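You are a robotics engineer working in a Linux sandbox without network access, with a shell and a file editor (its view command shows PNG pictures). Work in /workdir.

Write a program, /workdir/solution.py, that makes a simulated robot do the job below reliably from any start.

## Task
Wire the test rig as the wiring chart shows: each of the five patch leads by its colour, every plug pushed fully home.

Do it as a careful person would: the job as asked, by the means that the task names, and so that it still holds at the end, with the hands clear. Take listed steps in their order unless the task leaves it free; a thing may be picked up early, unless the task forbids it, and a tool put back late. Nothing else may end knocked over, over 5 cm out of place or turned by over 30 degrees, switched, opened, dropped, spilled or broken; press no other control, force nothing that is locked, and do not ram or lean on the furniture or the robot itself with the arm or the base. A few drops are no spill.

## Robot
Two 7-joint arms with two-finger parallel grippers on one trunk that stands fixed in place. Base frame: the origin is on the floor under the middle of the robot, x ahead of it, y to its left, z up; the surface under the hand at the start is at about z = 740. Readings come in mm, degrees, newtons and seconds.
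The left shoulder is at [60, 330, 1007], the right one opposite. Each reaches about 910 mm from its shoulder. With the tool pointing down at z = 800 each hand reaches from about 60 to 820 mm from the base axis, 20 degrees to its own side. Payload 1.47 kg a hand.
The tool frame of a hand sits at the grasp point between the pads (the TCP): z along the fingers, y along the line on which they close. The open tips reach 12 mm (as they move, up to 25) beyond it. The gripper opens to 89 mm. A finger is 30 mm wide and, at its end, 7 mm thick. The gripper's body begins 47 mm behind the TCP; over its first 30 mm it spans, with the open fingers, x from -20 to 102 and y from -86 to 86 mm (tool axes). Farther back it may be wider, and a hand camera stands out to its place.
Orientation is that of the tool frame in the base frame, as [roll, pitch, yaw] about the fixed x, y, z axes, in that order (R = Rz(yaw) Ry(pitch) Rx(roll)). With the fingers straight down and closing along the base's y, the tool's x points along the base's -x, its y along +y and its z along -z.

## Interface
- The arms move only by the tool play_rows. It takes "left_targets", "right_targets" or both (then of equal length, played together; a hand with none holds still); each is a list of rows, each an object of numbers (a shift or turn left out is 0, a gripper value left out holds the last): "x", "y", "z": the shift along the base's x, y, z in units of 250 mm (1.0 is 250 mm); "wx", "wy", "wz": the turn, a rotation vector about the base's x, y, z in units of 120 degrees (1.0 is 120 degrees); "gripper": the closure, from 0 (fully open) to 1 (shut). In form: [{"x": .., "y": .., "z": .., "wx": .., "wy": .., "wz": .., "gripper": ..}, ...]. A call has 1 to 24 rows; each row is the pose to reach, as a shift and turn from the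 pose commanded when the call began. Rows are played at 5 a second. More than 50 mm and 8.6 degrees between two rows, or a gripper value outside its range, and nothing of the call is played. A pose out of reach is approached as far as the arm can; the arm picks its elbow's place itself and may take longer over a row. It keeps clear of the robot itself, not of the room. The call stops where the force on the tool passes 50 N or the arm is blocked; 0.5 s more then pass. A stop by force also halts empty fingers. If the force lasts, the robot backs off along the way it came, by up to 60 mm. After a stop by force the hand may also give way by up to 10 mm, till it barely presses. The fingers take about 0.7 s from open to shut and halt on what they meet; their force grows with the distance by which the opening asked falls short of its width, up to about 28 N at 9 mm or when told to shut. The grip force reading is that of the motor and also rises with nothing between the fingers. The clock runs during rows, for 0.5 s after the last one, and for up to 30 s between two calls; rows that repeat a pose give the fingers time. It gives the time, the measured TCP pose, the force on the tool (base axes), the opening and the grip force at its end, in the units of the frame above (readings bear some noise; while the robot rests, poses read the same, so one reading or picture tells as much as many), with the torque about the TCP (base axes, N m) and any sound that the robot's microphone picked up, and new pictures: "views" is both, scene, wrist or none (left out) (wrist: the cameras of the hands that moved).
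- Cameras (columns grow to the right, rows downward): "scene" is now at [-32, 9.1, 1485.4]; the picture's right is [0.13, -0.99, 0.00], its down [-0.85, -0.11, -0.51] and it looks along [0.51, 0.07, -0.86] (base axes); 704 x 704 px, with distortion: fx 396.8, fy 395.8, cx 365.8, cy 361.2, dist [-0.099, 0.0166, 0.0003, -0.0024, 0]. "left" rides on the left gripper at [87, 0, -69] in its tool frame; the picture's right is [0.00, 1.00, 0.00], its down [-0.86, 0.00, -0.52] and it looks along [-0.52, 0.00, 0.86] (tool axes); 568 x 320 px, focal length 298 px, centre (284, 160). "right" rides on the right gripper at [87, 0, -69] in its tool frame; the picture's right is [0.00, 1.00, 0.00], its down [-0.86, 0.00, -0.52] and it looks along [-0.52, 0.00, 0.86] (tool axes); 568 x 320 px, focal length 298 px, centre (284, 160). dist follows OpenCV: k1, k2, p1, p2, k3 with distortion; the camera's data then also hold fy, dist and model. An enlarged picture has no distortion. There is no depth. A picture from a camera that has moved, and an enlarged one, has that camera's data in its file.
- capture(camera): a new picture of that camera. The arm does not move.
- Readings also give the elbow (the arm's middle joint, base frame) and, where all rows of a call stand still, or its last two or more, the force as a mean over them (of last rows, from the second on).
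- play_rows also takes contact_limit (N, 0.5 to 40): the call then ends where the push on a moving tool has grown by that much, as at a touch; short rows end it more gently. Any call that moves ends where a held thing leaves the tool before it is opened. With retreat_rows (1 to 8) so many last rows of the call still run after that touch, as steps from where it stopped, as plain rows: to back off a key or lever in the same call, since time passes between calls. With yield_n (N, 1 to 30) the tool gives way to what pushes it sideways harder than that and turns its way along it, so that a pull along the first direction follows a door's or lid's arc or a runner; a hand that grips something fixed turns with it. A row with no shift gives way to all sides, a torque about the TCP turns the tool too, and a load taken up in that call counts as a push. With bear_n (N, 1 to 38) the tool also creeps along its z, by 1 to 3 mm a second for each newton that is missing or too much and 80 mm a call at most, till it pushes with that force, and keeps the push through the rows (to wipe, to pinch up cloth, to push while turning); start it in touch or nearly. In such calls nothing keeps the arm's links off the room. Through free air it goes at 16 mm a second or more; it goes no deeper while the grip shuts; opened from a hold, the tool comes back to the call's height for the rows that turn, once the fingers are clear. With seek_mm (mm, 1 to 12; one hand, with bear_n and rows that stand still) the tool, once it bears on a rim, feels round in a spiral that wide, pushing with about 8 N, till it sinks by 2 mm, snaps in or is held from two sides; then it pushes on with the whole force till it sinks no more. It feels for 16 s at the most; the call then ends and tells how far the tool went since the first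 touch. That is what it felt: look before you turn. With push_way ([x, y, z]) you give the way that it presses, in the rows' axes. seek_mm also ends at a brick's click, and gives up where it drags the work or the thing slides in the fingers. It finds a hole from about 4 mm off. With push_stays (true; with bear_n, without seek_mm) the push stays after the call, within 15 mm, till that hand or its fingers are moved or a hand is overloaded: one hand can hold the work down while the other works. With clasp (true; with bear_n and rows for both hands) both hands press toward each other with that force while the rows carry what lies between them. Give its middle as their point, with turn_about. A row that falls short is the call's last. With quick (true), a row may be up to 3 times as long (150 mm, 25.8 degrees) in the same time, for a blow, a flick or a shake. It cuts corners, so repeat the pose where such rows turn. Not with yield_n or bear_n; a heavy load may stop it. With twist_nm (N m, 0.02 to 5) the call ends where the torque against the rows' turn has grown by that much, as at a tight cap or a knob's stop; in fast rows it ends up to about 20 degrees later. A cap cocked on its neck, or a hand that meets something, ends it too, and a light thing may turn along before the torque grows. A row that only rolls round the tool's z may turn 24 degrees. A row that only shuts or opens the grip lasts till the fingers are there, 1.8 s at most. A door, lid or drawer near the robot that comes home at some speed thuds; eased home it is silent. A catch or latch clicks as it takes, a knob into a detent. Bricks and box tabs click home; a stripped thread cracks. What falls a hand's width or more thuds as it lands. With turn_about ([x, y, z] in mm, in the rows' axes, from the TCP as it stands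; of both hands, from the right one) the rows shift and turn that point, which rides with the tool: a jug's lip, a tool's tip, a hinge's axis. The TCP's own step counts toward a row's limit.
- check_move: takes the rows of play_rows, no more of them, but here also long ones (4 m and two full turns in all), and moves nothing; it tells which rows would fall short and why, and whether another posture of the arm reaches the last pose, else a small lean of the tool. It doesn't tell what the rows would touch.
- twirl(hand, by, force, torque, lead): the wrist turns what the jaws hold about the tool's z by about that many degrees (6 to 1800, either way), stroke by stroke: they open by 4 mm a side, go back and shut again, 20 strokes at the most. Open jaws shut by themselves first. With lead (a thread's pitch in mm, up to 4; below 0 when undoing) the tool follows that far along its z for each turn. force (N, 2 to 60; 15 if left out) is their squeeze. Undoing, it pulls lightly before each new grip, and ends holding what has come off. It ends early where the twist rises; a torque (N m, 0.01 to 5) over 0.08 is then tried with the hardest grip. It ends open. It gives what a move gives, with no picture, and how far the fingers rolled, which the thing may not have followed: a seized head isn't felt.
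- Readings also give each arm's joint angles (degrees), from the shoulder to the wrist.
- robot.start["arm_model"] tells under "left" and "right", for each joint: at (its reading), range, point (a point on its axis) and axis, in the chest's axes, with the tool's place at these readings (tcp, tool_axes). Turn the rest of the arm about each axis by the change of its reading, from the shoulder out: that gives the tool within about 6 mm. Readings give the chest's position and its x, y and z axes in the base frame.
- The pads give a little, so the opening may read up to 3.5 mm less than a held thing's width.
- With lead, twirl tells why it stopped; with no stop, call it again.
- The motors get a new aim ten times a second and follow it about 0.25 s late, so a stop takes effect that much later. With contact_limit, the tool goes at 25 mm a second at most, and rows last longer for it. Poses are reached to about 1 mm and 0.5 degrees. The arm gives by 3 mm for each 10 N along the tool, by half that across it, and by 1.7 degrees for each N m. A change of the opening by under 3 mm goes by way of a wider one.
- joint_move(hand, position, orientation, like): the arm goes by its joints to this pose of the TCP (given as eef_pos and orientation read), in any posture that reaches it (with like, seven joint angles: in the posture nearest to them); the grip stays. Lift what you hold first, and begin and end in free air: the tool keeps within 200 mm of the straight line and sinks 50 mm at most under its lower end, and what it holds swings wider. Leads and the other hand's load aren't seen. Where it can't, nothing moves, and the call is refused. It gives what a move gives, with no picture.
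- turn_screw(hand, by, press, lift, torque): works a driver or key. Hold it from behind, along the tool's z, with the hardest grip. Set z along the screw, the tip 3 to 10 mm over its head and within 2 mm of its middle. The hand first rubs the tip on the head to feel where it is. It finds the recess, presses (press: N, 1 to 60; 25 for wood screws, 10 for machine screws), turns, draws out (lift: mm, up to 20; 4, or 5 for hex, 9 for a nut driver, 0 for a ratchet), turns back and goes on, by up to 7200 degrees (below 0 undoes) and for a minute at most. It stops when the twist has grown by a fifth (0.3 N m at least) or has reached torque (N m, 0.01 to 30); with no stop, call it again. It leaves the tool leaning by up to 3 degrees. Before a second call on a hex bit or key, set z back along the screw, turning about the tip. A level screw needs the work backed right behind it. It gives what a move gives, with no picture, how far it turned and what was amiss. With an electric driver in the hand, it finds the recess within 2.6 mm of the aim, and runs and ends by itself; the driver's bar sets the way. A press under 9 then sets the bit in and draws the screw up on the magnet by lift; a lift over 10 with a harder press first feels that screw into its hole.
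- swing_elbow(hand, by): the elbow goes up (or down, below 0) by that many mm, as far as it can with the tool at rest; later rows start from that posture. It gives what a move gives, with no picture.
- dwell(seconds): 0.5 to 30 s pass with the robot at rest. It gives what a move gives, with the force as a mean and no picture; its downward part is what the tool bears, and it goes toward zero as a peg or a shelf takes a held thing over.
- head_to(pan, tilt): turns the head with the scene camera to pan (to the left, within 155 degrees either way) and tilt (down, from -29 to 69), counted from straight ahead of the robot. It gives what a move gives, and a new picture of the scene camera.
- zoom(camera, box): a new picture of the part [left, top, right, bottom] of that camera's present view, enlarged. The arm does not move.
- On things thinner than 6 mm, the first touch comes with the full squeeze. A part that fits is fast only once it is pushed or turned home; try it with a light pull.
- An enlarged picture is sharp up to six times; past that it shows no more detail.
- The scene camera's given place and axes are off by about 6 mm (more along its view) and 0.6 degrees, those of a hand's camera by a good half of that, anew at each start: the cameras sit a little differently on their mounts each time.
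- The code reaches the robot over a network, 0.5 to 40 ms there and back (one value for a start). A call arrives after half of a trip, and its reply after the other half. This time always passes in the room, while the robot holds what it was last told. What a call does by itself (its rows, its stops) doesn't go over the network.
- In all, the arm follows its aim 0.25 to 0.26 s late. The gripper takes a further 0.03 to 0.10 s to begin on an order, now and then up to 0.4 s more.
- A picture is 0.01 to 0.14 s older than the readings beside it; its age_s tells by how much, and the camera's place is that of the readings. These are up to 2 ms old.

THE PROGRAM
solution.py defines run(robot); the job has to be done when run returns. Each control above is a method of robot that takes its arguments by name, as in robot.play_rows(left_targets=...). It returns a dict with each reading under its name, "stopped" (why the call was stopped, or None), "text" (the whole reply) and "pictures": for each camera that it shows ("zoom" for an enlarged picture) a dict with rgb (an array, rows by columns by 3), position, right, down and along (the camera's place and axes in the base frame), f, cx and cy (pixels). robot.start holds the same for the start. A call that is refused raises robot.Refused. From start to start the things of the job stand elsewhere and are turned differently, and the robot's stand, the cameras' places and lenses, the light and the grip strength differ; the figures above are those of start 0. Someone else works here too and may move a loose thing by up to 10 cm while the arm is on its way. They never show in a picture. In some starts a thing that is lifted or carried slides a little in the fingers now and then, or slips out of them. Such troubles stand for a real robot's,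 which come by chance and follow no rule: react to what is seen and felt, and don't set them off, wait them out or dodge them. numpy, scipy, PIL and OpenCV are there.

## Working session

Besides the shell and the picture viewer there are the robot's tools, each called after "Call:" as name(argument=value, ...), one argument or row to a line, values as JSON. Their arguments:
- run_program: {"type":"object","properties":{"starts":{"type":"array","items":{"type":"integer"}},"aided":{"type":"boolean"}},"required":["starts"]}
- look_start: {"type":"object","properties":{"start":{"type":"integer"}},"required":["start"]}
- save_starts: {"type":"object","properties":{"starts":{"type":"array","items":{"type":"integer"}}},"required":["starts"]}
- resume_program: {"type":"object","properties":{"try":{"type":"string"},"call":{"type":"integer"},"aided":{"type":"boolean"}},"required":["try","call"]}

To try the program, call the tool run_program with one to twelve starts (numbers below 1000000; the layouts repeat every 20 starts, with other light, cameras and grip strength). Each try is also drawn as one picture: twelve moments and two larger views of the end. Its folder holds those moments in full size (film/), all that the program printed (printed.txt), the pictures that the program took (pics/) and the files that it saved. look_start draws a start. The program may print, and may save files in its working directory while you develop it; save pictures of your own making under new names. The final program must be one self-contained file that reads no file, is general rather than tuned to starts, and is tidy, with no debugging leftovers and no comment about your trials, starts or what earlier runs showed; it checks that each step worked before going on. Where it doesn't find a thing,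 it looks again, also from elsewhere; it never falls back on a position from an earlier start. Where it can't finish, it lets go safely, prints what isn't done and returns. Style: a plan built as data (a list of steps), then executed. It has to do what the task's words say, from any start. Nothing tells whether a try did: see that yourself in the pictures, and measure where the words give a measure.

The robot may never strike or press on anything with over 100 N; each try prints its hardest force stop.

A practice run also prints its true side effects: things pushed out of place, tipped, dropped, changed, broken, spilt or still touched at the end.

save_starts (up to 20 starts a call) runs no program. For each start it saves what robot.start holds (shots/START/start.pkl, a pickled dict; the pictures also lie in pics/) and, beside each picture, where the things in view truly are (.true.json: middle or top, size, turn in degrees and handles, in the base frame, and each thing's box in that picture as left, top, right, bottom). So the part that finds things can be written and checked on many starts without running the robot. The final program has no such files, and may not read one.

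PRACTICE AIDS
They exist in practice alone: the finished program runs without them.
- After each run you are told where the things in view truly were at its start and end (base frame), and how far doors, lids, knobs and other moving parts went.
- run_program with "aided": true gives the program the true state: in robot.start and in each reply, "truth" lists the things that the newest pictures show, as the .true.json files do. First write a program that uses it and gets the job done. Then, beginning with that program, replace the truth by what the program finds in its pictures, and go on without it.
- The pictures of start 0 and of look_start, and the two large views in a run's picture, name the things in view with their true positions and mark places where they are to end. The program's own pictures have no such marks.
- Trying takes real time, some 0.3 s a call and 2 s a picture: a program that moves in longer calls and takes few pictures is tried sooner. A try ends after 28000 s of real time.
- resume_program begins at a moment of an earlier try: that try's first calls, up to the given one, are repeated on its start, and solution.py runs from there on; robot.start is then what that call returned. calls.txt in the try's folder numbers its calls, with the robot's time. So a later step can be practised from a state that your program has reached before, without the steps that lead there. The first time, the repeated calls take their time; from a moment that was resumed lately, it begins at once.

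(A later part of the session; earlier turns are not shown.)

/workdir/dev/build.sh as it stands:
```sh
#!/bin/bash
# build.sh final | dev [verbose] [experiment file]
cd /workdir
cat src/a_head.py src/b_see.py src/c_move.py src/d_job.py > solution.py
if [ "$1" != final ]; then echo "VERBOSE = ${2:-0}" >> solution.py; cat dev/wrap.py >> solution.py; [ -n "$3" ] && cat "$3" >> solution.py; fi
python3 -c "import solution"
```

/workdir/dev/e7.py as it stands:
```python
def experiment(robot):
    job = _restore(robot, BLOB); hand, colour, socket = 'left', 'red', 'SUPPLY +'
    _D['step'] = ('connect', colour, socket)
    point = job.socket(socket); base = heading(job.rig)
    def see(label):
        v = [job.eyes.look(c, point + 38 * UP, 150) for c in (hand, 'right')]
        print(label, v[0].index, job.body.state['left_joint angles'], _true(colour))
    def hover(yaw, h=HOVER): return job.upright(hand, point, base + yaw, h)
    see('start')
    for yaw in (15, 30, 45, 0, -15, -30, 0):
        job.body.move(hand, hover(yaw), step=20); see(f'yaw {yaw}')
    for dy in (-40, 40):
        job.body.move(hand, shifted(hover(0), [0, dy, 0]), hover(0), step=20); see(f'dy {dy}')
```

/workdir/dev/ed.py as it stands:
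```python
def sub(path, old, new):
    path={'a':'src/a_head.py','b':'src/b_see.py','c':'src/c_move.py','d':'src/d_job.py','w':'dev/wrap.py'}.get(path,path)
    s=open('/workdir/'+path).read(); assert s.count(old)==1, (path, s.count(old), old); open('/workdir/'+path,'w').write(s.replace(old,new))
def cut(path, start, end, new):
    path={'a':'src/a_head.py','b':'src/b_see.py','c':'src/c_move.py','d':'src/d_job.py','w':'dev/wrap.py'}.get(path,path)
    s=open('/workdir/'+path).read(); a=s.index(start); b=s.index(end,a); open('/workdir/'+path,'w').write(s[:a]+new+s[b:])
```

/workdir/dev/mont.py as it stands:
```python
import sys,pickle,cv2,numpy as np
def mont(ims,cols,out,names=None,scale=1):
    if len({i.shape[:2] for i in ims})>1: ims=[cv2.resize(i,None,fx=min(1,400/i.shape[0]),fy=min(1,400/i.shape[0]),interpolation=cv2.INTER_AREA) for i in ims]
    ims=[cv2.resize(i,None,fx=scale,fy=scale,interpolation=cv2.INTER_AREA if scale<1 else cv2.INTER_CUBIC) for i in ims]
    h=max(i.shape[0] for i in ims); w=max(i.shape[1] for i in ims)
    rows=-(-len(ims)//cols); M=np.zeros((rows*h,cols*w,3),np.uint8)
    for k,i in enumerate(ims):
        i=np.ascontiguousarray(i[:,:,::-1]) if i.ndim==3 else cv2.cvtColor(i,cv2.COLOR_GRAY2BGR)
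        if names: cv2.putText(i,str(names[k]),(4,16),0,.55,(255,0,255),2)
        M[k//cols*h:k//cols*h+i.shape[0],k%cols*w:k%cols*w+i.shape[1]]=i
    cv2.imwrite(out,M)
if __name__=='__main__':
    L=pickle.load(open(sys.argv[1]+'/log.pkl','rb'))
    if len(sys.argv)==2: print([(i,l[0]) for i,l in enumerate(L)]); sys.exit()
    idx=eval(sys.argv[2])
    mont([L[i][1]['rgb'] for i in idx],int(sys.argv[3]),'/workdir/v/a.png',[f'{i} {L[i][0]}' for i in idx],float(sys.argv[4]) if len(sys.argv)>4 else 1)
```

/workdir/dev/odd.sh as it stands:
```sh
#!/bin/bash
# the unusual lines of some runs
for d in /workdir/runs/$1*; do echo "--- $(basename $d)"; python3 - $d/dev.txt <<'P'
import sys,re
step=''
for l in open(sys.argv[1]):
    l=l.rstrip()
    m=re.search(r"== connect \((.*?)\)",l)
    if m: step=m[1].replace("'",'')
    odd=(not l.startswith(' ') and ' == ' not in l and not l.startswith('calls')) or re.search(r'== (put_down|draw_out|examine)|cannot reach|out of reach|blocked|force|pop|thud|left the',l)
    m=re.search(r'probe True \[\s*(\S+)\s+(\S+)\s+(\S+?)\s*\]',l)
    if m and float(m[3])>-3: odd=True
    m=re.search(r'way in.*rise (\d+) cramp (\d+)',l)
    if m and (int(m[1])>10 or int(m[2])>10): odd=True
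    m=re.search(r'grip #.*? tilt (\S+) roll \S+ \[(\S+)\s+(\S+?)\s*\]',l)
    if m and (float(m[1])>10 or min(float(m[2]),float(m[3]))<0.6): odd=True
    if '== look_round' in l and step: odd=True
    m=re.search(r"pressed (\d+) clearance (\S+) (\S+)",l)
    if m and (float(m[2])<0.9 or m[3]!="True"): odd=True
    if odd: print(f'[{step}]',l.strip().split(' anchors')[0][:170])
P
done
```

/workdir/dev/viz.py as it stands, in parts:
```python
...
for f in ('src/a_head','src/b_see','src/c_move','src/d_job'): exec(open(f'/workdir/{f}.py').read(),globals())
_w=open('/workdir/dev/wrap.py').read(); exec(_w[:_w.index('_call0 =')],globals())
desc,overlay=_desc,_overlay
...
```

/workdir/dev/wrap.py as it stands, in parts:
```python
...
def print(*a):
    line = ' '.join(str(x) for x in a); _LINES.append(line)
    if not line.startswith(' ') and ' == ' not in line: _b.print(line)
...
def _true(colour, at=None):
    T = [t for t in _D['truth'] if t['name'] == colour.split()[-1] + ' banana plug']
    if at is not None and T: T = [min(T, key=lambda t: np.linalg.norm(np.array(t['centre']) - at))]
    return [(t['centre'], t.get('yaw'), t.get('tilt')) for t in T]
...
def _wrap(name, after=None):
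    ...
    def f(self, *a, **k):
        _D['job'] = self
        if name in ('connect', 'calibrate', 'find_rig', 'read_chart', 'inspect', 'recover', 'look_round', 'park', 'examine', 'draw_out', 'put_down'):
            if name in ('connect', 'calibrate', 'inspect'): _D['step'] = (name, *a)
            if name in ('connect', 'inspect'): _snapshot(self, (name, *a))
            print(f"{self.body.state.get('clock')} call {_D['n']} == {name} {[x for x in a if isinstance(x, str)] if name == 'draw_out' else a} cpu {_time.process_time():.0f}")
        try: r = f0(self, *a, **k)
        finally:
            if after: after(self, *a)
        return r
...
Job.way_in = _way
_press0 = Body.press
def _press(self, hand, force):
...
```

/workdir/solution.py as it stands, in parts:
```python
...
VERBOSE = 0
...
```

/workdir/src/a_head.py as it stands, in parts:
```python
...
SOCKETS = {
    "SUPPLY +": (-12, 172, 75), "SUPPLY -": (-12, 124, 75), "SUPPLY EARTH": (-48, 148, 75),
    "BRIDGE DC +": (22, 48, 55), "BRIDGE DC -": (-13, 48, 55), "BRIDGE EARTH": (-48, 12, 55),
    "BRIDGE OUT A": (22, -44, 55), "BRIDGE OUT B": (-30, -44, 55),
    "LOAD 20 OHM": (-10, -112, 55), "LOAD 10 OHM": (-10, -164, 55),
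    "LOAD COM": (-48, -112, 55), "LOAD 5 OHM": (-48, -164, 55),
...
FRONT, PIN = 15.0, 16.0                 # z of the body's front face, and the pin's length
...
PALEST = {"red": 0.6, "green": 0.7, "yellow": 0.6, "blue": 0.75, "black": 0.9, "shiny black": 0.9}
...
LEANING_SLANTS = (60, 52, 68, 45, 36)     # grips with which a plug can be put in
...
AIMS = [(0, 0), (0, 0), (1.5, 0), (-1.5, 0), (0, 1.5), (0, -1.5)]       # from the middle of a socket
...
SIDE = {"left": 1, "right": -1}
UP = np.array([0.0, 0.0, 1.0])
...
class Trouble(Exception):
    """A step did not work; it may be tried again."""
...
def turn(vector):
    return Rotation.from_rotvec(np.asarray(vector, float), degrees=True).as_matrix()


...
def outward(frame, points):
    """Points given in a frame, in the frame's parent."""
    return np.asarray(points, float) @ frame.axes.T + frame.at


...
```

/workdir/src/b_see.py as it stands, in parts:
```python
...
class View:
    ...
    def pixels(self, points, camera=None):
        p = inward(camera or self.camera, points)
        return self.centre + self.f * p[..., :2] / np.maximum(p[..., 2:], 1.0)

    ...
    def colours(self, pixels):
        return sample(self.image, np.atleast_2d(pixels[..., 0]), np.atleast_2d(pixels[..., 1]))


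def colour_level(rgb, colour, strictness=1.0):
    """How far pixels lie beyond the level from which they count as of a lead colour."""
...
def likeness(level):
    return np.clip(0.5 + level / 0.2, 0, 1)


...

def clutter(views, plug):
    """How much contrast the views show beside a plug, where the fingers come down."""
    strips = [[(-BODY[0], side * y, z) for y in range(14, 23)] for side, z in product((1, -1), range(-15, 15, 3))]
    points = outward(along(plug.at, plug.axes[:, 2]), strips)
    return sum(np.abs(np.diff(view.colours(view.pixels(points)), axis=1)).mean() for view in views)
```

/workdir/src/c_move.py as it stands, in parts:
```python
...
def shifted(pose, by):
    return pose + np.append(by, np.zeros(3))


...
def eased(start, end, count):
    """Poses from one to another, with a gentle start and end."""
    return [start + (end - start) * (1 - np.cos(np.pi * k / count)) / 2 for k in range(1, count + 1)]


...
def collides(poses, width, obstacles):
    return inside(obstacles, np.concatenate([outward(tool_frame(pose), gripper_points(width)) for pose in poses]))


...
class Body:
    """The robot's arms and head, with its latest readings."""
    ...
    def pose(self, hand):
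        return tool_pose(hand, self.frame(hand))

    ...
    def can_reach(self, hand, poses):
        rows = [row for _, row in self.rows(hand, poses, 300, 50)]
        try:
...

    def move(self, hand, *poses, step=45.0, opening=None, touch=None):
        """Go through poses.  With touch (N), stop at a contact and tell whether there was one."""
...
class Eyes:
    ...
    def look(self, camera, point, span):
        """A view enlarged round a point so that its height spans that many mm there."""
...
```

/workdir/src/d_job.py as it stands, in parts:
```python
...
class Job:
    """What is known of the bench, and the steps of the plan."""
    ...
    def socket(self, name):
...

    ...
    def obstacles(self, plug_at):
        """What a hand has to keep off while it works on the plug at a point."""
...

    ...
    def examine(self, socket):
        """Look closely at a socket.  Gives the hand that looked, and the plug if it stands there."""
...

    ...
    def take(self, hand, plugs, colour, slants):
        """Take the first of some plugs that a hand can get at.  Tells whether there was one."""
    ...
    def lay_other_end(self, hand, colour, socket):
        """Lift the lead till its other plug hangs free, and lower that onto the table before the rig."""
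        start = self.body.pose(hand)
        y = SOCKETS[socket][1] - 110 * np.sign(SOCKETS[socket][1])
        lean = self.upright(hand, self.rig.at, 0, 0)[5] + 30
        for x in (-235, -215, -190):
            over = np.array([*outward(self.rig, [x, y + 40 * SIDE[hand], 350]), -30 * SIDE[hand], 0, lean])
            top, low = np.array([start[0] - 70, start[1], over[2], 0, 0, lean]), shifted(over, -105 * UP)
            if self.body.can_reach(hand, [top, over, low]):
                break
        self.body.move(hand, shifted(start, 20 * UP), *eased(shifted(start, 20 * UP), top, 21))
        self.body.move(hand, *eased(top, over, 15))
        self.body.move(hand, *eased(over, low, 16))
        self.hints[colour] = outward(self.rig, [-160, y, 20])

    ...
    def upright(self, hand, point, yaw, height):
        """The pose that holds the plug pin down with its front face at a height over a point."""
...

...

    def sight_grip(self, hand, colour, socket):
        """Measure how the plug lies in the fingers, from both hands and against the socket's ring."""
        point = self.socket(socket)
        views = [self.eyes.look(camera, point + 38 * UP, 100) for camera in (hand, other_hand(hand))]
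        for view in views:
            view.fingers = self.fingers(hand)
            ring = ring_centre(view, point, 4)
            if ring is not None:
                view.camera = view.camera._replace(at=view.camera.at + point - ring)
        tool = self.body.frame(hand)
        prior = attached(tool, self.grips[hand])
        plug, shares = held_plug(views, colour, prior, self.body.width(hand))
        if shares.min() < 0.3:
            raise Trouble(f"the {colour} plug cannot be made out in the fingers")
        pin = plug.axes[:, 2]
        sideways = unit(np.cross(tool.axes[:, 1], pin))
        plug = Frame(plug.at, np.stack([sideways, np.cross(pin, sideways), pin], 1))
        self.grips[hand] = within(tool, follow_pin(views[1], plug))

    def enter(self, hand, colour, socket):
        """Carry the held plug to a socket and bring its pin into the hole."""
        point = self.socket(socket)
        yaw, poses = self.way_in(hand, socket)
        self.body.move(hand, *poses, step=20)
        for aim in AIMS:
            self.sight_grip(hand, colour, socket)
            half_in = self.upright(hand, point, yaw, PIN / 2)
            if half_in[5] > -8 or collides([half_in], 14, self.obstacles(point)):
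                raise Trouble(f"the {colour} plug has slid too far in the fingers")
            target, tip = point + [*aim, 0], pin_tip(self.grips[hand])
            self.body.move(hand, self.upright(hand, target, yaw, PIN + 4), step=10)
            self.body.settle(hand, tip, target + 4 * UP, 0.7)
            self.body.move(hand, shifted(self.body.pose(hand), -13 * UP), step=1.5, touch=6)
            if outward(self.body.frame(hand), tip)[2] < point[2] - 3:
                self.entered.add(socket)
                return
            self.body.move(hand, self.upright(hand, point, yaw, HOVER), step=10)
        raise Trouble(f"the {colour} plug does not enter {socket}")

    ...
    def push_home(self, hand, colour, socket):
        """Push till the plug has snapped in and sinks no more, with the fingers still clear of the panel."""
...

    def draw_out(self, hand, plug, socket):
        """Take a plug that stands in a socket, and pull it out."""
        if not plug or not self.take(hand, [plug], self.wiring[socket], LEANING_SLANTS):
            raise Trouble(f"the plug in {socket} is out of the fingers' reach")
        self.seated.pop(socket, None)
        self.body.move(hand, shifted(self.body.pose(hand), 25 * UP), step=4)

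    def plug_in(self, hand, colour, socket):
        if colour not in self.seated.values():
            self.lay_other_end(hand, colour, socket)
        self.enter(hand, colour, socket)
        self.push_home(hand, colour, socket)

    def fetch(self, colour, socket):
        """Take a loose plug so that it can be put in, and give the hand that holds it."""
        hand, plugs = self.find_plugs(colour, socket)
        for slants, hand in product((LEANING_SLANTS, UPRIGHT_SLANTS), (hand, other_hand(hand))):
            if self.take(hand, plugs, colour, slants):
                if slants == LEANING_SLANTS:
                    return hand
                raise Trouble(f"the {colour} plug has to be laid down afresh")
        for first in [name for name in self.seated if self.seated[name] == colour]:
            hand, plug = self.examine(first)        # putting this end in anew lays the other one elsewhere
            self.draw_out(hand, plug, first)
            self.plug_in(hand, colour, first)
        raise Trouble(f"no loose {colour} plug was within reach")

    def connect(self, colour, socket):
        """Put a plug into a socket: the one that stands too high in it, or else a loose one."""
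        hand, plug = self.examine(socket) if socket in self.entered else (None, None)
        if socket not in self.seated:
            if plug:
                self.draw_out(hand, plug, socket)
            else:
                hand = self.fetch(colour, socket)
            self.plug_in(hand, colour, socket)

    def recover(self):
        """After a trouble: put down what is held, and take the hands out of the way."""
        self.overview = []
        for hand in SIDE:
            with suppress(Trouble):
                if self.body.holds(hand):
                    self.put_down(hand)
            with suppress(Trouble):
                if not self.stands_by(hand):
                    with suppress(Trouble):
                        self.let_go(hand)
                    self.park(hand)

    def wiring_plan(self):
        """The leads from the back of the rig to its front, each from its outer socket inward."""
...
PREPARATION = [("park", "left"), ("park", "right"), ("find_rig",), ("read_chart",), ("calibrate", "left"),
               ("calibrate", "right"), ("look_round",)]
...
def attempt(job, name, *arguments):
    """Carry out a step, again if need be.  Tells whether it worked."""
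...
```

```bash
cd /workdir; f=$(grep -l "resume at call" dev/*.py); echo $f; python3 $f 026_start167 | head -8; python3 $f 026_start167 5 dev/e7.py; dev/build.sh dev 0 dev/eR.py
```

```text
dev/resume.py
0 ('connect', 'yellow', 'LOAD 10 OHM') 43.6 []
1 ('closed', 'right', 'yellow') 64.2 ['57']
2 ('connect', 'yellow', 'BRIDGE OUT A') 93.8 ['72']
3 ('closed', 'right', 'yellow') 110.9 ['89']
4 ('connect', 'red', 'SUPPLY +') 135.4 ['108']
5 ('closed', 'left', 'red') 158.9 ['126']
6 ('connect', 'red', 'BRIDGE DC +') 189.4 ['143']
7 ('closed', 'left', 'red') 205.4 ['159']
('closed', 'left', 'red') resume at call ['126']
```

Call:
resume_program(
  try="026_start167",
  call=132,
  aided=true,
)

```text
start 167: the program ran to its end; ended at 195 s after 38 calls; force stops 0; side effects: red patch b is still touched; picture: runs/028_start167/film.png
truly, at the start (base frame, mm): red patch lead middle [420.0, 381.0, 748.0]; red banana plug middle [314.0, 384.0, 751.0], turned -81.0 degrees; red banana plug middle [320.0, 345.0, 751.0], turned -81.0 degrees; black patch lead middle [432.0, 305.0, 748.0]; black banana plug middle [325.0, 309.0, 751.0], turned -81.0 degrees; black banana plug middle [331.0, 270.0, 751.0], turned -81.0 degrees; green patch lead middle [443.0, 230.0, 748.0]; green banana plug middle [337.0, 234.0, 751.0], turned -81.0 degrees; green banana plug middle [343.0, 194.0, 751.0], turned -81.0 degrees; yellow patch lead middle [428.0, -381.0, 748.0]; yellow banana plug middle [337.0, -324.0, 751.0], turned -111.0 degrees; yellow banana plug middle [323.0, -362.0, 751.0], turned -111.0 degrees; blue patch lead middle [401.0, -452.0, 748.0]; blue banana plug middle [310.0, -395.0, 751.0], turned -111.0 degrees; blue banana plug middle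 [296.0, -433.0, 751.0], turned -111.0 degrees; test rig middle [418.0, -66.0, 783.0], turned -90.0 degrees
truly, at the end (base frame, mm): red patch lead middle [401.0, 72.0, 853.0]; red banana plug middle [283.0, 50.0, 759.0], turned 135.0 degrees; red banana plug middle [405.0, 106.0, 862.0], turned -90.0 degrees; black patch lead middle [432.0, 305.0, 748.0]; black banana plug middle [325.0, 309.0, 751.0], turned -81.0 degrees; black banana plug middle [331.0, 270.0, 751.0], turned -81.0 degrees; green patch lead middle [443.0, 230.0, 748.0]; green banana plug middle [337.0, 234.0, 751.0], turned -81.0 degrees; green banana plug middle [343.0, 194.0, 751.0], turned -81.0 degrees; yellow patch lead middle [408.0, -175.0, 826.0]; yellow banana plug middle [300.0, -93.0, 755.0], turned -150.0 degrees; yellow banana plug middle [407.0, -230.0, 807.0], turned -105.0 degrees; blue patch lead middle [401.0, -452.0, 748.0]; blue banana plug middle [310.0, -395.0, 751.0], turned -111.0 degrees; blue banana plug middle [296.0, -433.0, 751.0], turned -111.0 degrees; second lead tray middle [371.0, -440.0, 744.0], turned -111.0 degrees
start 0 [45.4, -17.3, -7.9, 156.8, -53.8, 25.1, -96.5] [([256.0, 10.0, 753.0], 113.0, 64), ([407.0, 107.0, 860.0], -90.0, 1)]
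yaw 15 2 [46.2, -13.4, -2.5, 151.5, -48.8, 35.3, -82.4] [([267.0, 21.0, 755.0], 119.0, 59), ([406.0, 106.0, 860.0], -75.0, 1)]
yaw 30 4 [46.8, -8.3, 0.6, 144.5, -42.6, 45.6, -71.9] [([284.0, 44.0, 760.0], 151.0, 47), ([406.0, 107.0, 862.0], -60.0, 1)]
yaw 45 6 [46.8, -2.9, 2.3, 137.8, -38.1, 53.8, -60.9] [([284.0, 44.0, 760.0], 151.0, 47), ([406.0, 108.0, 861.0], -45.0, 1)]
yaw 0 8 [43.8, -17.0, -5.9, 156.5, -53.1, 25.1, -96.1] [([284.0, 46.0, 760.0], 149.0, 48), ([407.0, 106.0, 860.0], -90.0, 1)]
yaw -15 10 [46.3, -20.0, -16.2, 160.7, -55.4, 15.3, -114.2] [([284.0, 46.0, 759.0], 148.0, 48), ([407.0, 107.0, 862.0], -105.0, 1)]
yaw -30 12 [53.9, -21.4, -30.1, 162.9, -49.1, 9.2, -140.4] [([284.0, 47.0, 759.0], 147.0, 48), ([406.0, 107.0, 860.0], -120.0, 0)]
yaw 0 14 [44.5, -17.3, -6.6, 156.7, -53.2, 25.2, -96.6] [([284.0, 47.0, 760.0], 147.0, 48), ([406.0, 106.0, 861.0], -90.0, 1)]
dy -40 16 [43.9, -17.8, -6.5, 157.5, -53.5, 24.4, -96.6] [([283.0, 49.0, 760.0], 151.0, 47), ([405.0, 108.0, 859.0], -90.0, 1)]
dy 40 18 [44.4, -17.6, -6.3, 156.7, -51.4, 25.5, -97.7] [([283.0, 50.0, 759.0], 135.0, 49), ([405.0, 106.0, 862.0], -90.0, 0)]
calls 38 pictures 20 cpu 2
```

```bash
cd /workdir; python3 dev/mont.py runs/028_start167 "list(range(20))" 4 0.65
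```

```text
(no output)
```

View /workdir/v/a.png

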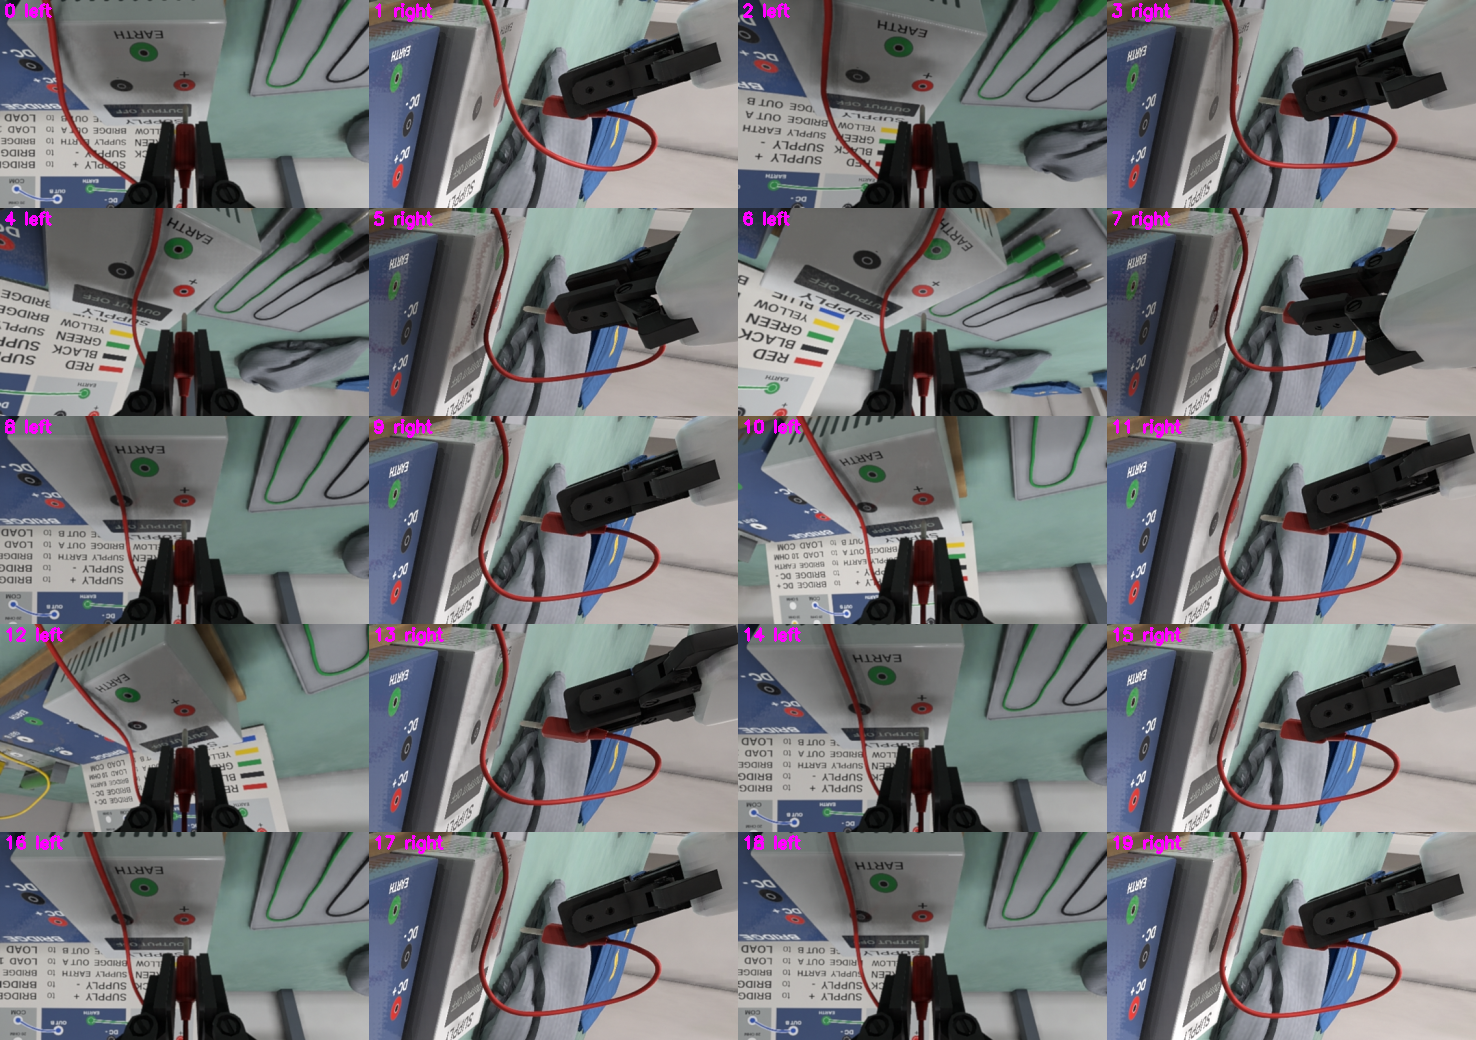

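```bash
cd /workdir/dev; python3 - <<'E'
from ed import *
sub('b','''def clutter(views, plug):''','''def cable_across(view, socket, colour):
    """Whether a view shows a cable of a colour close by the ring of the socket at a point."""
    circle = np.array([turn(UP * angle)[:, 0] for angle in range(0, 360, 4)])
    rgb = view.colours(view.pixels(socket + np.multiply.outer((10.5, 11, 11.5), circle)))
    return likeness(colour_level(rgb, colour, PALEST[colour])).mean() > 0.04


def clutter(views, plug):''')
sub('d','''        y = SOCKETS[socket][1] - 110 * np.sign(SOCKETS[socket][1])
''','''        y = np.clip(SOCKETS[socket][1] - 110 * np.sign(SOCKETS[socket][1]), -35, 35)
''')
sub('d','''    def sight_grip(self, hand''','''    def clear_cable(self, hand, colour, socket):
        """While the held plug's cable hangs across the socket, lift it and lay it to one side."""
        point, hover = self.socket(socket), self.body.pose(hand)
        for side in np.sign(SOCKETS[socket][1]) * np.array([-1, -1, 1]):
            if not cable_across(self.eyes.look(hand, point, 100), point, colour):
                return
            aside = shifted(hover, self.rig.axes @ [-30, 70 * side, 10])
            poses = [shifted(hover, 80 * UP), shifted(aside, 70 * UP), aside, hover]
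            hanging = [shifted(pose, -20 * UP) for pose in np.linspace(aside, hover, 4)[:-1]]
            if not collides(hanging, 14, self.obstacles(point)) and self.body.can_reach(hand, poses):
                self.body.move(hand, *poses, step=15)

    def sight_grip(self, hand''')
sub('d','''        self.body.move(hand, *poses, step=20)
        for aim in AIMS:''','''        self.body.move(hand, *poses, step=20)
        if colour not in self.seated.values():
            self.clear_cable(hand, colour, socket)
        for aim in AIMS:''')
cut('d','    def draw_out(self','    def plug_in(self','''    def draw_up(self, hand, plug, socket, height):
        """Take a plug that stands in a socket, and pull its front face up to a height."""
        if not plug or not self.take(hand, [plug], self.wiring[socket], LEANING_SLANTS):
            raise Trouble(f"the plug in {socket} is out of the fingers' reach")
        self.seated.pop(socket, None)
        rise = self.socket(socket)[2] + height + FRONT - plug.at[2]
        self.body.move(hand, shifted(self.body.pose(hand), max(rise, 0) * UP), step=3)

''')
sub('d','self.draw_out(hand, plug, first)','self.draw_up(hand, plug, first, PIN + 9)')
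cut('d','    def connect(self','    def recover(self','''    def connect(self, colour, socket):
        """Put a plug into a socket.  One that stands too high in it is eased up and pushed again."""
        hand, plug = self.examine(socket) if socket in self.entered else (None, None)
        if plug and socket not in self.seated:
            self.draw_up(hand, plug, socket, PIN / 2)
            self.push_home(hand, colour, socket)
        if socket not in self.seated:
            self.plug_in(self.fetch(colour, socket), colour, socket)

''')
s=open('/workdir/dev/wrap.py').read().replace('draw_out','draw_up')
s=s.replace('''_press0 = Body.press''','''_across0 = cable_across
def cable_across(view, socket, colour):
    r = _across0(view, socket, colour)
    if r or VERBOSE: print(f'  cable across #{view.index}', r)
    return r
_press0 = Body.press''')
open('/workdir/dev/wrap.py','w').write(s)
E
sed -i 's/draw_out)|/draw_up|examine)|cable across|/; s/draw_out/draw_up/' odd.sh; grep -n "odd=(" odd.sh
cat > e8.py <<'E'
def experiment(robot):
    job = Job(robot)
    for step in PREPARATION: attempt(job, *step)
    def lay(self, hand, colour, socket):
        start = self.body.pose(hand)
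        y = SOCKETS[socket][1] - 45 * np.sign(SOCKETS[socket][1])
        lean = self.upright(hand, self.rig.at, 0, 0)[5] + 30
        for x in (-235, -215, -190):
            over = np.array([*outward(self.rig, [x, y + 40 * SIDE[hand], 350]), -30 * SIDE[hand], 0, lean])
            top, low = np.array([start[0] - 70, start[1], over[2], 0, 0, lean]), shifted(over, -105 * UP)
            if self.body.can_reach(hand, [top, over, low]):
                break
        self.body.move(hand, shifted(start, 20 * UP), *eased(shifted(start, 20 * UP), top, 21))
        self.body.move(hand, *eased(top, over, 15))
        self.body.move(hand, *eased(over, low, 16))
        self.hints[colour] = outward(self.rig, [-160, y, 20])
    Job.lay_other_end = lay
    way0 = Job.way_in
    def way(self, hand, socket):
        yaw, poses = way0(self, hand, socket)
        if self.wiring[socket] not in self.seated.values(): poses[-2][4] = 0
        return yaw, poses
    Job.way_in = way
    plan = job.wiring_plan()
    for k in (0, 1, 2, 3): attempt(job, *plan[k])
    attempt(job, 'inspect')
    # a plug that is home, treated as standing high
    def again(self, colour, socket):
        hand, plug = self.examine(socket)
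        self.draw_up(hand, plug, socket, PIN / 2); print('  drawn', _true(colour))
        self.push_home(hand, colour, socket); print('  pushed', _true(colour))
    Job.again = again
    attempt(job, 'again', *plan[2][1:])
    attempt(job, 'again', *plan[1][1:])
    attempt(job, 'inspect')
E
cd ..; dev/build.sh dev 0 dev/e8.py
```

```text
10:    odd=(not l.startswith(' ') and ' == ' not in l and not l.startswith('calls')) or re.search(r'== (put_down|draw_up|examine)|cannot reach|out of reach|blocked|force|pop|thud|left the',l)
```

Call:
run_program(
  starts=[156,167,140,121,107,153],
  aided=true,
)

```text
start 156: the program ran to its end; ended at 1216 s after 972 calls; force stops 0; side effects: none; picture: runs/029_start156/film.png
truly, at the start (base frame, mm): red patch lead middle [423.0, 419.0, 748.0]; red banana plug middle [318.0, 432.0, 751.0], turned -86.0 degrees; red banana plug middle [320.0, 393.0, 751.0], turned -87.0 degrees; black patch lead middle [428.0, 343.0, 748.0]; black banana plug middle [322.0, 357.0, 751.0], turned -86.0 degrees; black banana plug middle [325.0, 317.0, 751.0], turned -87.0 degrees; green patch lead middle [433.0, 267.0, 748.0]; green banana plug middle [327.0, 281.0, 751.0], turned -86.0 degrees; green banana plug middle [329.0, 241.0, 751.0], turned -87.0 degrees; yellow patch lead middle [377.0, -291.0, 748.0]; yellow banana plug middle [273.0, -264.0, 751.0], turned -93.0 degrees; yellow banana plug middle [271.0, -304.0, 751.0], turned -94.0 degrees; blue patch lead middle [372.0, -367.0, 748.0]; blue banana plug middle [269.0, -340.0, 751.0], turned -93.0 degrees; blue banana plug middle [266.0, -380.0, 751.0], turned -94.0 degrees; first lead tray middle [396.0, 341.0, 744.0], turned -86.0 degrees
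truly, at the end (base frame, mm): red patch lead middle [423.0, 122.0, 857.0]; red banana plug middle [437.0, 39.0, 807.0], turned -178.0 degrees; red banana plug middle [408.0, 164.0, 827.0], turned -82.0 degrees; black patch lead middle [441.0, 319.0, 748.0]; black banana plug middle [340.0, 348.0, 751.0], turned -95.0 degrees; black banana plug middle [333.0, 315.0, 751.0], turned -97.0 degrees; green patch lead middle [436.0, 255.0, 748.0]; green banana plug middle [330.0, 277.0, 751.0], turned -91.0 degrees; green banana plug middle [331.0, 236.0, 751.0], turned -91.0 degrees; yellow patch lead middle [455.0, -122.0, 887.0]; yellow banana plug middle [434.0, -52.0, 807.0], turned -142.0 degrees; yellow banana plug middle [398.0, -171.0, 807.0], turned -92.0 degrees; blue patch lead middle [372.0, -367.0, 748.0]; blue banana plug middle [269.0, -340.0, 751.0], turned -93.0 degrees; blue banana plug middle [266.0, -380.0, 751.0], turned -94.0 degrees; second lead tray middle [340.0, -365.0, 744.0], turned -94.0 degrees
connect red BRIDGE DC +: the red plug has to be laid down afresh
again red SUPPLY +: the red plug was not felt to go home in SUPPLY +
again red SUPPLY +: the red plug was not felt to go home in SUPPLY +
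again red SUPPLY +: the red plug was not felt to go home in SUPPLY +
again red SUPPLY +: the red plug was not felt to go home in SUPPLY +
again red SUPPLY +: the red plug was not felt to go home in SUPPLY +
again red SUPPLY +: the red plug was not felt to go home in SUPPLY +
again red SUPPLY +: the red plug was not felt to go home in SUPPLY +
again yellow BRIDGE OUT A: the yellow plug was not felt to go home in BRIDGE OUT A
again yellow BRIDGE OUT A: the yellow plug was not felt to go home in BRIDGE OUT A
again yellow BRIDGE OUT A: the yellow plug was not felt to go home in BRIDGE OUT A
again yellow BRIDGE OUT A: the yellow plug was not felt to go home in BRIDGE OUT A
again yellow BRIDGE OUT A: the yellow plug was not felt to go home in BRIDGE OUT A
again yellow BRIDGE OUT A: the yellow plug was not felt to go home in BRIDGE OUT A
again yellow BRIDGE OUT A: the yellow plug was not felt to go home in BRIDGE OUT A
calls 906 pictures 97 cpu 55

start 167: the program ran to its end; ended at 1186 s after 950 calls; force stops 0; side effects: none; picture: runs/029_start167/film.png
truly, at the start (base frame, mm): red patch lead middle [420.0, 381.0, 748.0]; red banana plug middle [314.0, 384.0, 751.0], turned -81.0 degrees; red banana plug middle [320.0, 345.0, 751.0], turned -81.0 degrees; black patch lead middle [432.0, 305.0, 748.0]; black banana plug middle [325.0, 309.0, 751.0], turned -81.0 degrees; black banana plug middle [331.0, 270.0, 751.0], turned -81.0 degrees; green patch lead middle [443.0, 230.0, 748.0]; green banana plug middle [337.0, 234.0, 751.0], turned -81.0 degrees; green banana plug middle [343.0, 194.0, 751.0], turned -81.0 degrees; yellow patch lead middle [428.0, -381.0, 748.0]; yellow banana plug middle [337.0, -324.0, 751.0], turned -111.0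 degrees; yellow banana plug middle [323.0, -362.0, 751.0], turned -111.0 degrees; blue patch lead middle [401.0, -452.0, 748.0]; blue banana plug middle [310.0, -395.0, 751.0], turned -111.0 degrees; blue banana plug middle [296.0, -433.0, 751.0], turned -111.0 degrees; test rig middle [418.0, -66.0, 783.0], turned -90.0 degrees
truly, at the end (base frame, mm): red patch lead middle [424.0, 72.0, 860.0]; red banana plug middle [440.0, -18.0, 807.0], turned -175.0 degrees; red banana plug middle [406.0, 106.0, 827.0], turned -80.0 degrees; black patch lead middle [432.0, 305.0, 748.0]; black banana plug middle [325.0, 309.0, 751.0], turned -81.0 degrees; black banana plug middle [331.0, 270.0, 751.0], turned -81.0 degrees; green patch lead middle [443.0, 230.0, 748.0]; green banana plug middle [337.0, 234.0, 751.0], turned -81.0 degrees; green banana plug middle [343.0, 194.0, 751.0], turned -81.0 degrees; yellow patch lead middle [460.0, -181.0, 891.0]; yellow banana plug middle [440.0, -109.0, 807.0], turned -137.0 degrees; yellow banana plug middle [408.0, -230.0, 807.0], turned -104.0 degrees; blue patch lead middle [401.0, -452.0, 748.0]; blue banana plug middle [310.0, -395.0, 751.0], turned -111.0 degrees; blue banana plug middle [296.0, -433.0, 751.0], turned -111.0 degrees; second lead tray middle [371.0, -440.0, 744.0], turned -111.0 degrees
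again red SUPPLY +: the red plug was not felt to go home in SUPPLY +
again red SUPPLY +: the red plug was not felt to go home in SUPPLY +
again red SUPPLY +: the red plug was not felt to go home in SUPPLY +
again red SUPPLY +: the red plug was not felt to go home in SUPPLY +
again red SUPPLY +: the red plug was not felt to go home in SUPPLY +
again red SUPPLY +: the red plug was not felt to go home in SUPPLY +
again red SUPPLY +: the red plug was not felt to go home in SUPPLY +
again yellow BRIDGE OUT A: the yellow plug was not felt to go home in BRIDGE OUT A
again yellow BRIDGE OUT A: the yellow plug was not felt to go home in BRIDGE OUT A
again yellow BRIDGE OUT A: the yellow plug was not felt to go home in BRIDGE OUT A
again yellow BRIDGE OUT A: the yellow plug was not felt to go home in BRIDGE OUT A
again yellow BRIDGE OUT A: the yellow plug was not felt to go home in BRIDGE OUT A
again yellow BRIDGE OUT A: the yellow plug was not felt to go home in BRIDGE OUT A
again yellow BRIDGE OUT A: the yellow plug was not felt to go home in BRIDGE OUT A
inspect : joint_move was refused: it found no way there; nothing moved
calls 885 pictures 91 cpu 49

start 140: the program ran to its end; ended at 1150 s after 914 calls; force stops 0; side effects: none; picture: runs/029_start140/film.png
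truly, at the start (base frame, mm): red patch lead middle [458.0, 471.0, 748.0]; red banana plug middle [352.0, 485.0, 751.0], turned -87.0 degrees; red banana plug middle [354.0, 445.0, 751.0], turned -87.0 degrees; black patch lead middle [462.0, 394.0, 748.0]; black banana plug middle [356.0, 409.0, 751.0], turned -87.0 degrees; black banana plug middle [358.0, 369.0, 751.0], turned -87.0 degrees; green patch lead middle [466.0, 319.0, 748.0]; green banana plug middle [360.0, 333.0, 751.0], turned -87.0 degrees; green banana plug middle [362.0, 293.0, 751.0], turned -87.0 degrees; yellow patch lead middle [424.0, -240.0, 748.0]; yellow banana plug middle [321.0, -213.0, 751.0], turned -94.0 degrees; yellow banana plug middle [319.0, -253.0, 751.0], turned -94.0 degrees; blue patch lead middle [420.0, -316.0, 748.0]; blue banana plug middle [316.0, -289.0, 751.0], turned -94.0 degrees; blue banana plug middle [314.0, -329.0, 751.0], turned -94.0 degrees; test rig middle [470.0, 40.0, 783.0], turned -90.0 degrees
truly, at the end (base frame, mm): red patch lead middle [516.0, 160.0, 888.0]; red banana plug middle [492.0, 88.0, 807.0], turned -179.0 degrees; red banana plug middle [458.0, 212.0, 827.0], turned -88.0 degrees; black patch lead middle [462.0, 394.0, 748.0]; black banana plug middle [356.0, 409.0, 751.0], turned -87.0 degrees; black banana plug middle [358.0, 369.0, 751.0], turned -87.0 degrees; green patch lead middle [466.0, 319.0, 748.0]; green banana plug middle [360.0, 333.0, 751.0], turned -87.0 degrees; green banana plug middle [362.0, 293.0, 751.0], turned -87.0 degrees; yellow patch lead middle [520.0, -75.0, 876.0]; yellow banana plug middle [492.0, -4.0, 807.0], turned -117.0 degrees; yellow banana plug middle [460.0, -124.0, 807.0], turned -90.0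 degrees; blue patch lead middle [420.0, -316.0, 748.0]; blue banana plug middle [316.0, -289.0, 751.0], turned -94.0 degrees; blue banana plug middle [314.0, -329.0, 751.0], turned -94.0 degrees; second lead tray middle [388.0, -314.0, 744.0], turned -94.0 degrees
again red SUPPLY +: the red plug was not felt to go home in SUPPLY +
again red SUPPLY +: the red plug was not felt to go home in SUPPLY +
again red SUPPLY +: the red plug was not felt to go home in SUPPLY +
again red SUPPLY +: the red plug was not felt to go home in SUPPLY +
again red SUPPLY +: the red plug was not felt to go home in SUPPLY +
again red SUPPLY +: the red plug was not felt to go home in SUPPLY +
again red SUPPLY +: the red plug was not felt to go home in SUPPLY +
again yellow BRIDGE OUT A: the yellow plug was not felt to go home in BRIDGE OUT A
again yellow BRIDGE OUT A: the yellow plug was not felt to go home in BRIDGE OUT A
again yellow BRIDGE OUT A: the yellow plug was not felt to go home in BRIDGE OUT A
again yellow BRIDGE OUT A: the yellow plug was not felt to go home in BRIDGE OUT A
again yellow BRIDGE OUT A: the yellow plug was not felt to go home in BRIDGE OUT A
again yellow BRIDGE OUT A: the yellow plug was not felt to go home in BRIDGE OUT A
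again yellow BRIDGE OUT A: the yellow plug was not felt to go home in BRIDGE OUT A
calls 853 pictures 90 cpu 47

start 121: the program ran to its end; ended at 1376 s after 1122 calls; force stops 0; side effects: none; picture: runs/029_start121/film.png
truly, at the start (base frame, mm): red patch lead middle [407.0, 428.0, 748.0]; red banana plug middle [301.0, 442.0, 751.0], turned -86.0 degrees; red banana plug middle [303.0, 402.0, 751.0], turned -87.0 degrees; black patch lead middle [411.0, 352.0, 748.0]; black banana plug middle [305.0, 366.0, 751.0], turned -86.0 degrees; black banana plug middle [308.0, 326.0, 751.0], turned -87.0 degrees; green patch lead middle [416.0, 276.0, 748.0]; green banana plug middle [310.0, 290.0, 751.0], turned -86.0 degrees; green banana plug middle [312.0, 250.0, 751.0], turned -87.0 degrees; yellow patch lead middle [434.0, -299.0, 748.0]; yellow banana plug middle [334.0, -264.0, 751.0], turned -98.0 degrees; yellow banana plug middle [328.0, -303.0, 751.0], turned -99.0 degrees; blue patch lead middle [423.0, -374.0, 748.0]; blue banana plug middle [322.0, -339.0, 751.0], turned -98.0 degrees; blue banana plug middle [317.0, -378.0, 751.0], turned -99.0 degrees; test rig middle [420.0, -10.0, 783.0], turned -90.0 degrees
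truly, at the end (base frame, mm): red patch lead middle [424.0, 125.0, 852.0]; red banana plug middle [442.0, 38.0, 807.0], turned -176.0 degrees; red banana plug middle [408.0, 162.0, 827.0], turned -84.0 degrees; black patch lead middle [412.0, 352.0, 748.0]; black banana plug middle [306.0, 365.0, 751.0], turned -86.0 degrees; black banana plug middle [308.0, 326.0, 751.0], turned -87.0 degrees; green patch lead middle [416.0, 276.0, 748.0]; green banana plug middle [310.0, 290.0, 751.0], turned -86.0 degrees; green banana plug middle [312.0, 250.0, 751.0], turned -87.0 degrees; yellow patch lead middle [461.0, -120.0, 893.0]; yellow banana plug middle [442.0, -54.0, 807.0], turned -95.0 degrees; yellow banana plug middle [410.0, -174.0, 807.0], turned -90.0 degrees; blue patch lead middle [423.0, -374.0, 748.0]; blue banana plug middle [322.0, -339.0, 751.0], turned -98.0 degrees; blue banana plug middle [317.0, -378.0, 751.0], turned -99.0 degrees; white banana plug middle [311.0, -414.0, 751.0], turned -98.0 degrees
connect red SUPPLY +: the plug left the fingers
connect red SUPPLY +: the red plug was not felt to go home in SUPPLY +
connect red BRIDGE DC +: no loose red plug was within reach
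again red SUPPLY +: the red plug was not felt to go home in SUPPLY +
again red SUPPLY +: the red plug was not felt to go home in SUPPLY +
again red SUPPLY +: the red plug was not felt to go home in SUPPLY +
again red SUPPLY +: the red plug was not felt to go home in SUPPLY +
again red SUPPLY +: the red plug was not felt to go home in SUPPLY +
again red SUPPLY +: the red plug was not felt to go home in SUPPLY +
again red SUPPLY +: the red plug was not felt to go home in SUPPLY +
again yellow BRIDGE OUT A: the yellow plug was not felt to go home in BRIDGE OUT A
again yellow BRIDGE OUT A: the yellow plug was not felt to go home in BRIDGE OUT A
again yellow BRIDGE OUT A: the yellow plug was not felt to go home in BRIDGE OUT A
again yellow BRIDGE OUT A: the yellow plug was not felt to go home in BRIDGE OUT A
again yellow BRIDGE OUT A: the yellow plug was not felt to go home in BRIDGE OUT A
again yellow BRIDGE OUT A: the yellow plug was not felt to go home in BRIDGE OUT A
again yellow BRIDGE OUT A: the yellow plug was not felt to go home in BRIDGE OUT A
calls 1039 pictures 128 cpu 85

start 107: the program ran to its end; ended at 1115 s after 911 calls; force stops 0; side effects: none; picture: runs/029_start107/film.png
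truly, at the start (base frame, mm): red patch lead middle [420.0, 381.0, 748.0]; red banana plug middle [314.0, 384.0, 751.0], turned -81.0 degrees; red banana plug middle [320.0, 345.0, 751.0], turned -81.0 degrees; black patch lead middle [432.0, 305.0, 748.0]; black banana plug middle [325.0, 309.0, 751.0], turned -81.0 degrees; black banana plug middle [331.0, 270.0, 751.0], turned -81.0 degrees; green patch lead middle [443.0, 230.0, 748.0]; green banana plug middle [337.0, 234.0, 751.0], turned -81.0 degrees; green banana plug middle [343.0, 194.0, 751.0], turned -81.0 degrees; yellow patch lead middle [428.0, -381.0, 748.0]; yellow banana plug middle [337.0, -324.0, 751.0], turned -111.0 degrees; yellow banana plug middle [323.0, -362.0, 751.0], turned -111.0 degrees; blue patch lead middle [401.0, -452.0, 748.0]; blue banana plug middle [310.0, -395.0, 751.0], turned -111.0 degrees; blue banana plug middle [296.0, -433.0, 751.0], turned -111.0 degrees; test rig middle [418.0, -66.0, 783.0], turned -90.0 degrees
truly, at the end (base frame, mm): red patch lead middle [461.0, 51.0, 889.0]; red banana plug middle [440.0, -18.0, 807.0], turned 91.0 degrees; red banana plug middle [406.0, 106.0, 827.0], turned -69.0 degrees; black patch lead middle [438.0, 301.0, 748.0]; black banana plug middle [334.0, 307.0, 751.0], turned -84.0 degrees; black banana plug middle [333.0, 270.0, 751.0], turned -82.0 degrees; green patch lead middle [443.0, 230.0, 748.0]; green banana plug middle [337.0, 234.0, 751.0], turned -81.0 degrees; green banana plug middle [343.0, 194.0, 751.0], turned -81.0 degrees; yellow patch lead middle [459.0, -178.0, 893.0]; yellow banana plug middle [440.0, -109.0, 807.0], turned -100.0 degrees; yellow banana plug middle [408.0, -230.0, 807.0], turned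 -104.0 degrees; blue patch lead middle [401.0, -452.0, 748.0]; blue banana plug middle [310.0, -395.0, 751.0], turned -111.0 degrees; blue banana plug middle [296.0, -433.0, 751.0], turned -111.0 degrees; second lead tray middle [371.0, -440.0, 744.0], turned -111.0 degrees
again red SUPPLY +: the red plug was not felt to go home in SUPPLY +
again red SUPPLY +: the red plug was not felt to go home in SUPPLY +
again red SUPPLY +: the red plug was not felt to go home in SUPPLY +
again red SUPPLY +: the red plug was not felt to go home in SUPPLY +
again red SUPPLY +: the red plug was not felt to go home in SUPPLY +
again red SUPPLY +: the red plug was not felt to go home in SUPPLY +
again red SUPPLY +: the red plug was not felt to go home in SUPPLY +
again yellow BRIDGE OUT A: the yellow plug was not felt to go home in BRIDGE OUT A
again yellow BRIDGE OUT A: the yellow plug was not felt to go home in BRIDGE OUT A
again yellow BRIDGE OUT A: the yellow plug was not felt to go home in BRIDGE OUT A
again yellow BRIDGE OUT A: the yellow plug was not felt to go home in BRIDGE OUT A
again yellow BRIDGE OUT A: the yellow plug was not felt to go home in BRIDGE OUT A
again yellow BRIDGE OUT A: the yellow plug was not felt to go home in BRIDGE OUT A
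again yellow BRIDGE OUT A: the yellow plug was not felt to go home in BRIDGE OUT A
calls 851 pictures 89 cpu 49

start 153: the program ran to its end; ended at 1171 s after 945 calls; force stops 0; side effects: none; picture: runs/029_start153/film.png
truly, at the start (base frame, mm): red patch lead middle [466.0, 482.0, 748.0]; red banana plug middle [359.0, 488.0, 751.0], turned -82.0 degrees; red banana plug middle [364.0, 448.0, 751.0], turned -82.0 degrees; black patch lead middle [476.0, 407.0, 748.0]; black banana plug middle [369.0, 412.0, 751.0], turned -82.0 degrees; black banana plug middle [375.0, 373.0, 751.0], turned -82.0 degrees; green patch lead middle [487.0, 332.0, 748.0]; green banana plug middle [380.0, 337.0, 751.0], turned -82.0 degrees; green banana plug middle [385.0, 298.0, 751.0], turned -82.0 degrees; yellow patch lead middle [485.0, -238.0, 748.0]; yellow banana plug middle [380.0, -216.0, 751.0], turned -91.0 degrees; yellow banana plug middle [380.0, -256.0, 751.0], turned -91.0 degrees; blue patch lead middle [484.0, -314.0, 748.0]; blue banana plug middle [379.0, -292.0, 751.0], turned -91.0 degrees; blue banana plug middle [379.0, -332.0, 751.0], turned -91.0 degrees; test rig middle [459.0, 40.0, 783.0], turned -91.0 degrees
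truly, at the end (base frame, mm): red patch lead middle [497.0, 150.0, 904.0]; red banana plug middle [482.0, 88.0, 807.0], turned 91.0 degrees; red banana plug middle [450.0, 212.0, 827.0], turned -85.0 degrees; black patch lead middle [476.0, 407.0, 748.0]; black banana plug middle [369.0, 412.0, 751.0], turned -82.0 degrees; black banana plug middle [375.0, 373.0, 751.0], turned -82.0 degrees; green patch lead middle [487.0, 332.0, 748.0]; green banana plug middle [380.0, 337.0, 751.0], turned -82.0 degrees; green banana plug middle [385.0, 298.0, 751.0], turned -82.0 degrees; yellow patch lead middle [502.0, -73.0, 890.0]; yellow banana plug middle [481.0, -4.0, 807.0], turned -121.0 degrees; yellow banana plug middle [447.0, -124.0, 807.0], turned -91.0 degrees; blue patch lead middle [484.0, -314.0, 748.0]; blue banana plug middle [379.0, -292.0, 751.0], turned -91.0 degrees; blue banana plug middle [379.0, -332.0, 751.0], turned -91.0 degrees; white banana plug middle [378.0, -368.0, 751.0], turned -91.0 degrees
connect red BRIDGE DC +: the plug left the fingers
again red SUPPLY +: the red plug was not felt to go home in SUPPLY +
again red SUPPLY +: the red plug was not felt to go home in SUPPLY +
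again red SUPPLY +: the red plug was not felt to go home in SUPPLY +
again red SUPPLY +: the red plug was not felt to go home in SUPPLY +
again red SUPPLY +: the red plug was not felt to go home in SUPPLY +
again red SUPPLY +: the red plug was not felt to go home in SUPPLY +
again red SUPPLY +: the red plug was not felt to go home in SUPPLY +
again yellow BRIDGE OUT A: the yellow plug was not felt to go home in BRIDGE OUT A
again yellow BRIDGE OUT A: the yellow plug was not felt to go home in BRIDGE OUT A
again yellow BRIDGE OUT A: the yellow plug was not felt to go home in BRIDGE OUT A
again yellow BRIDGE OUT A: the yellow plug was not felt to go home in BRIDGE OUT A
again yellow BRIDGE OUT A: the yellow plug was not felt to go home in BRIDGE OUT A
again yellow BRIDGE OUT A: the yellow plug was not felt to go home in BRIDGE OUT A
again yellow BRIDGE OUT A: the yellow plug was not felt to go home in BRIDGE OUT A
calls 881 pictures 95 cpu 55
```

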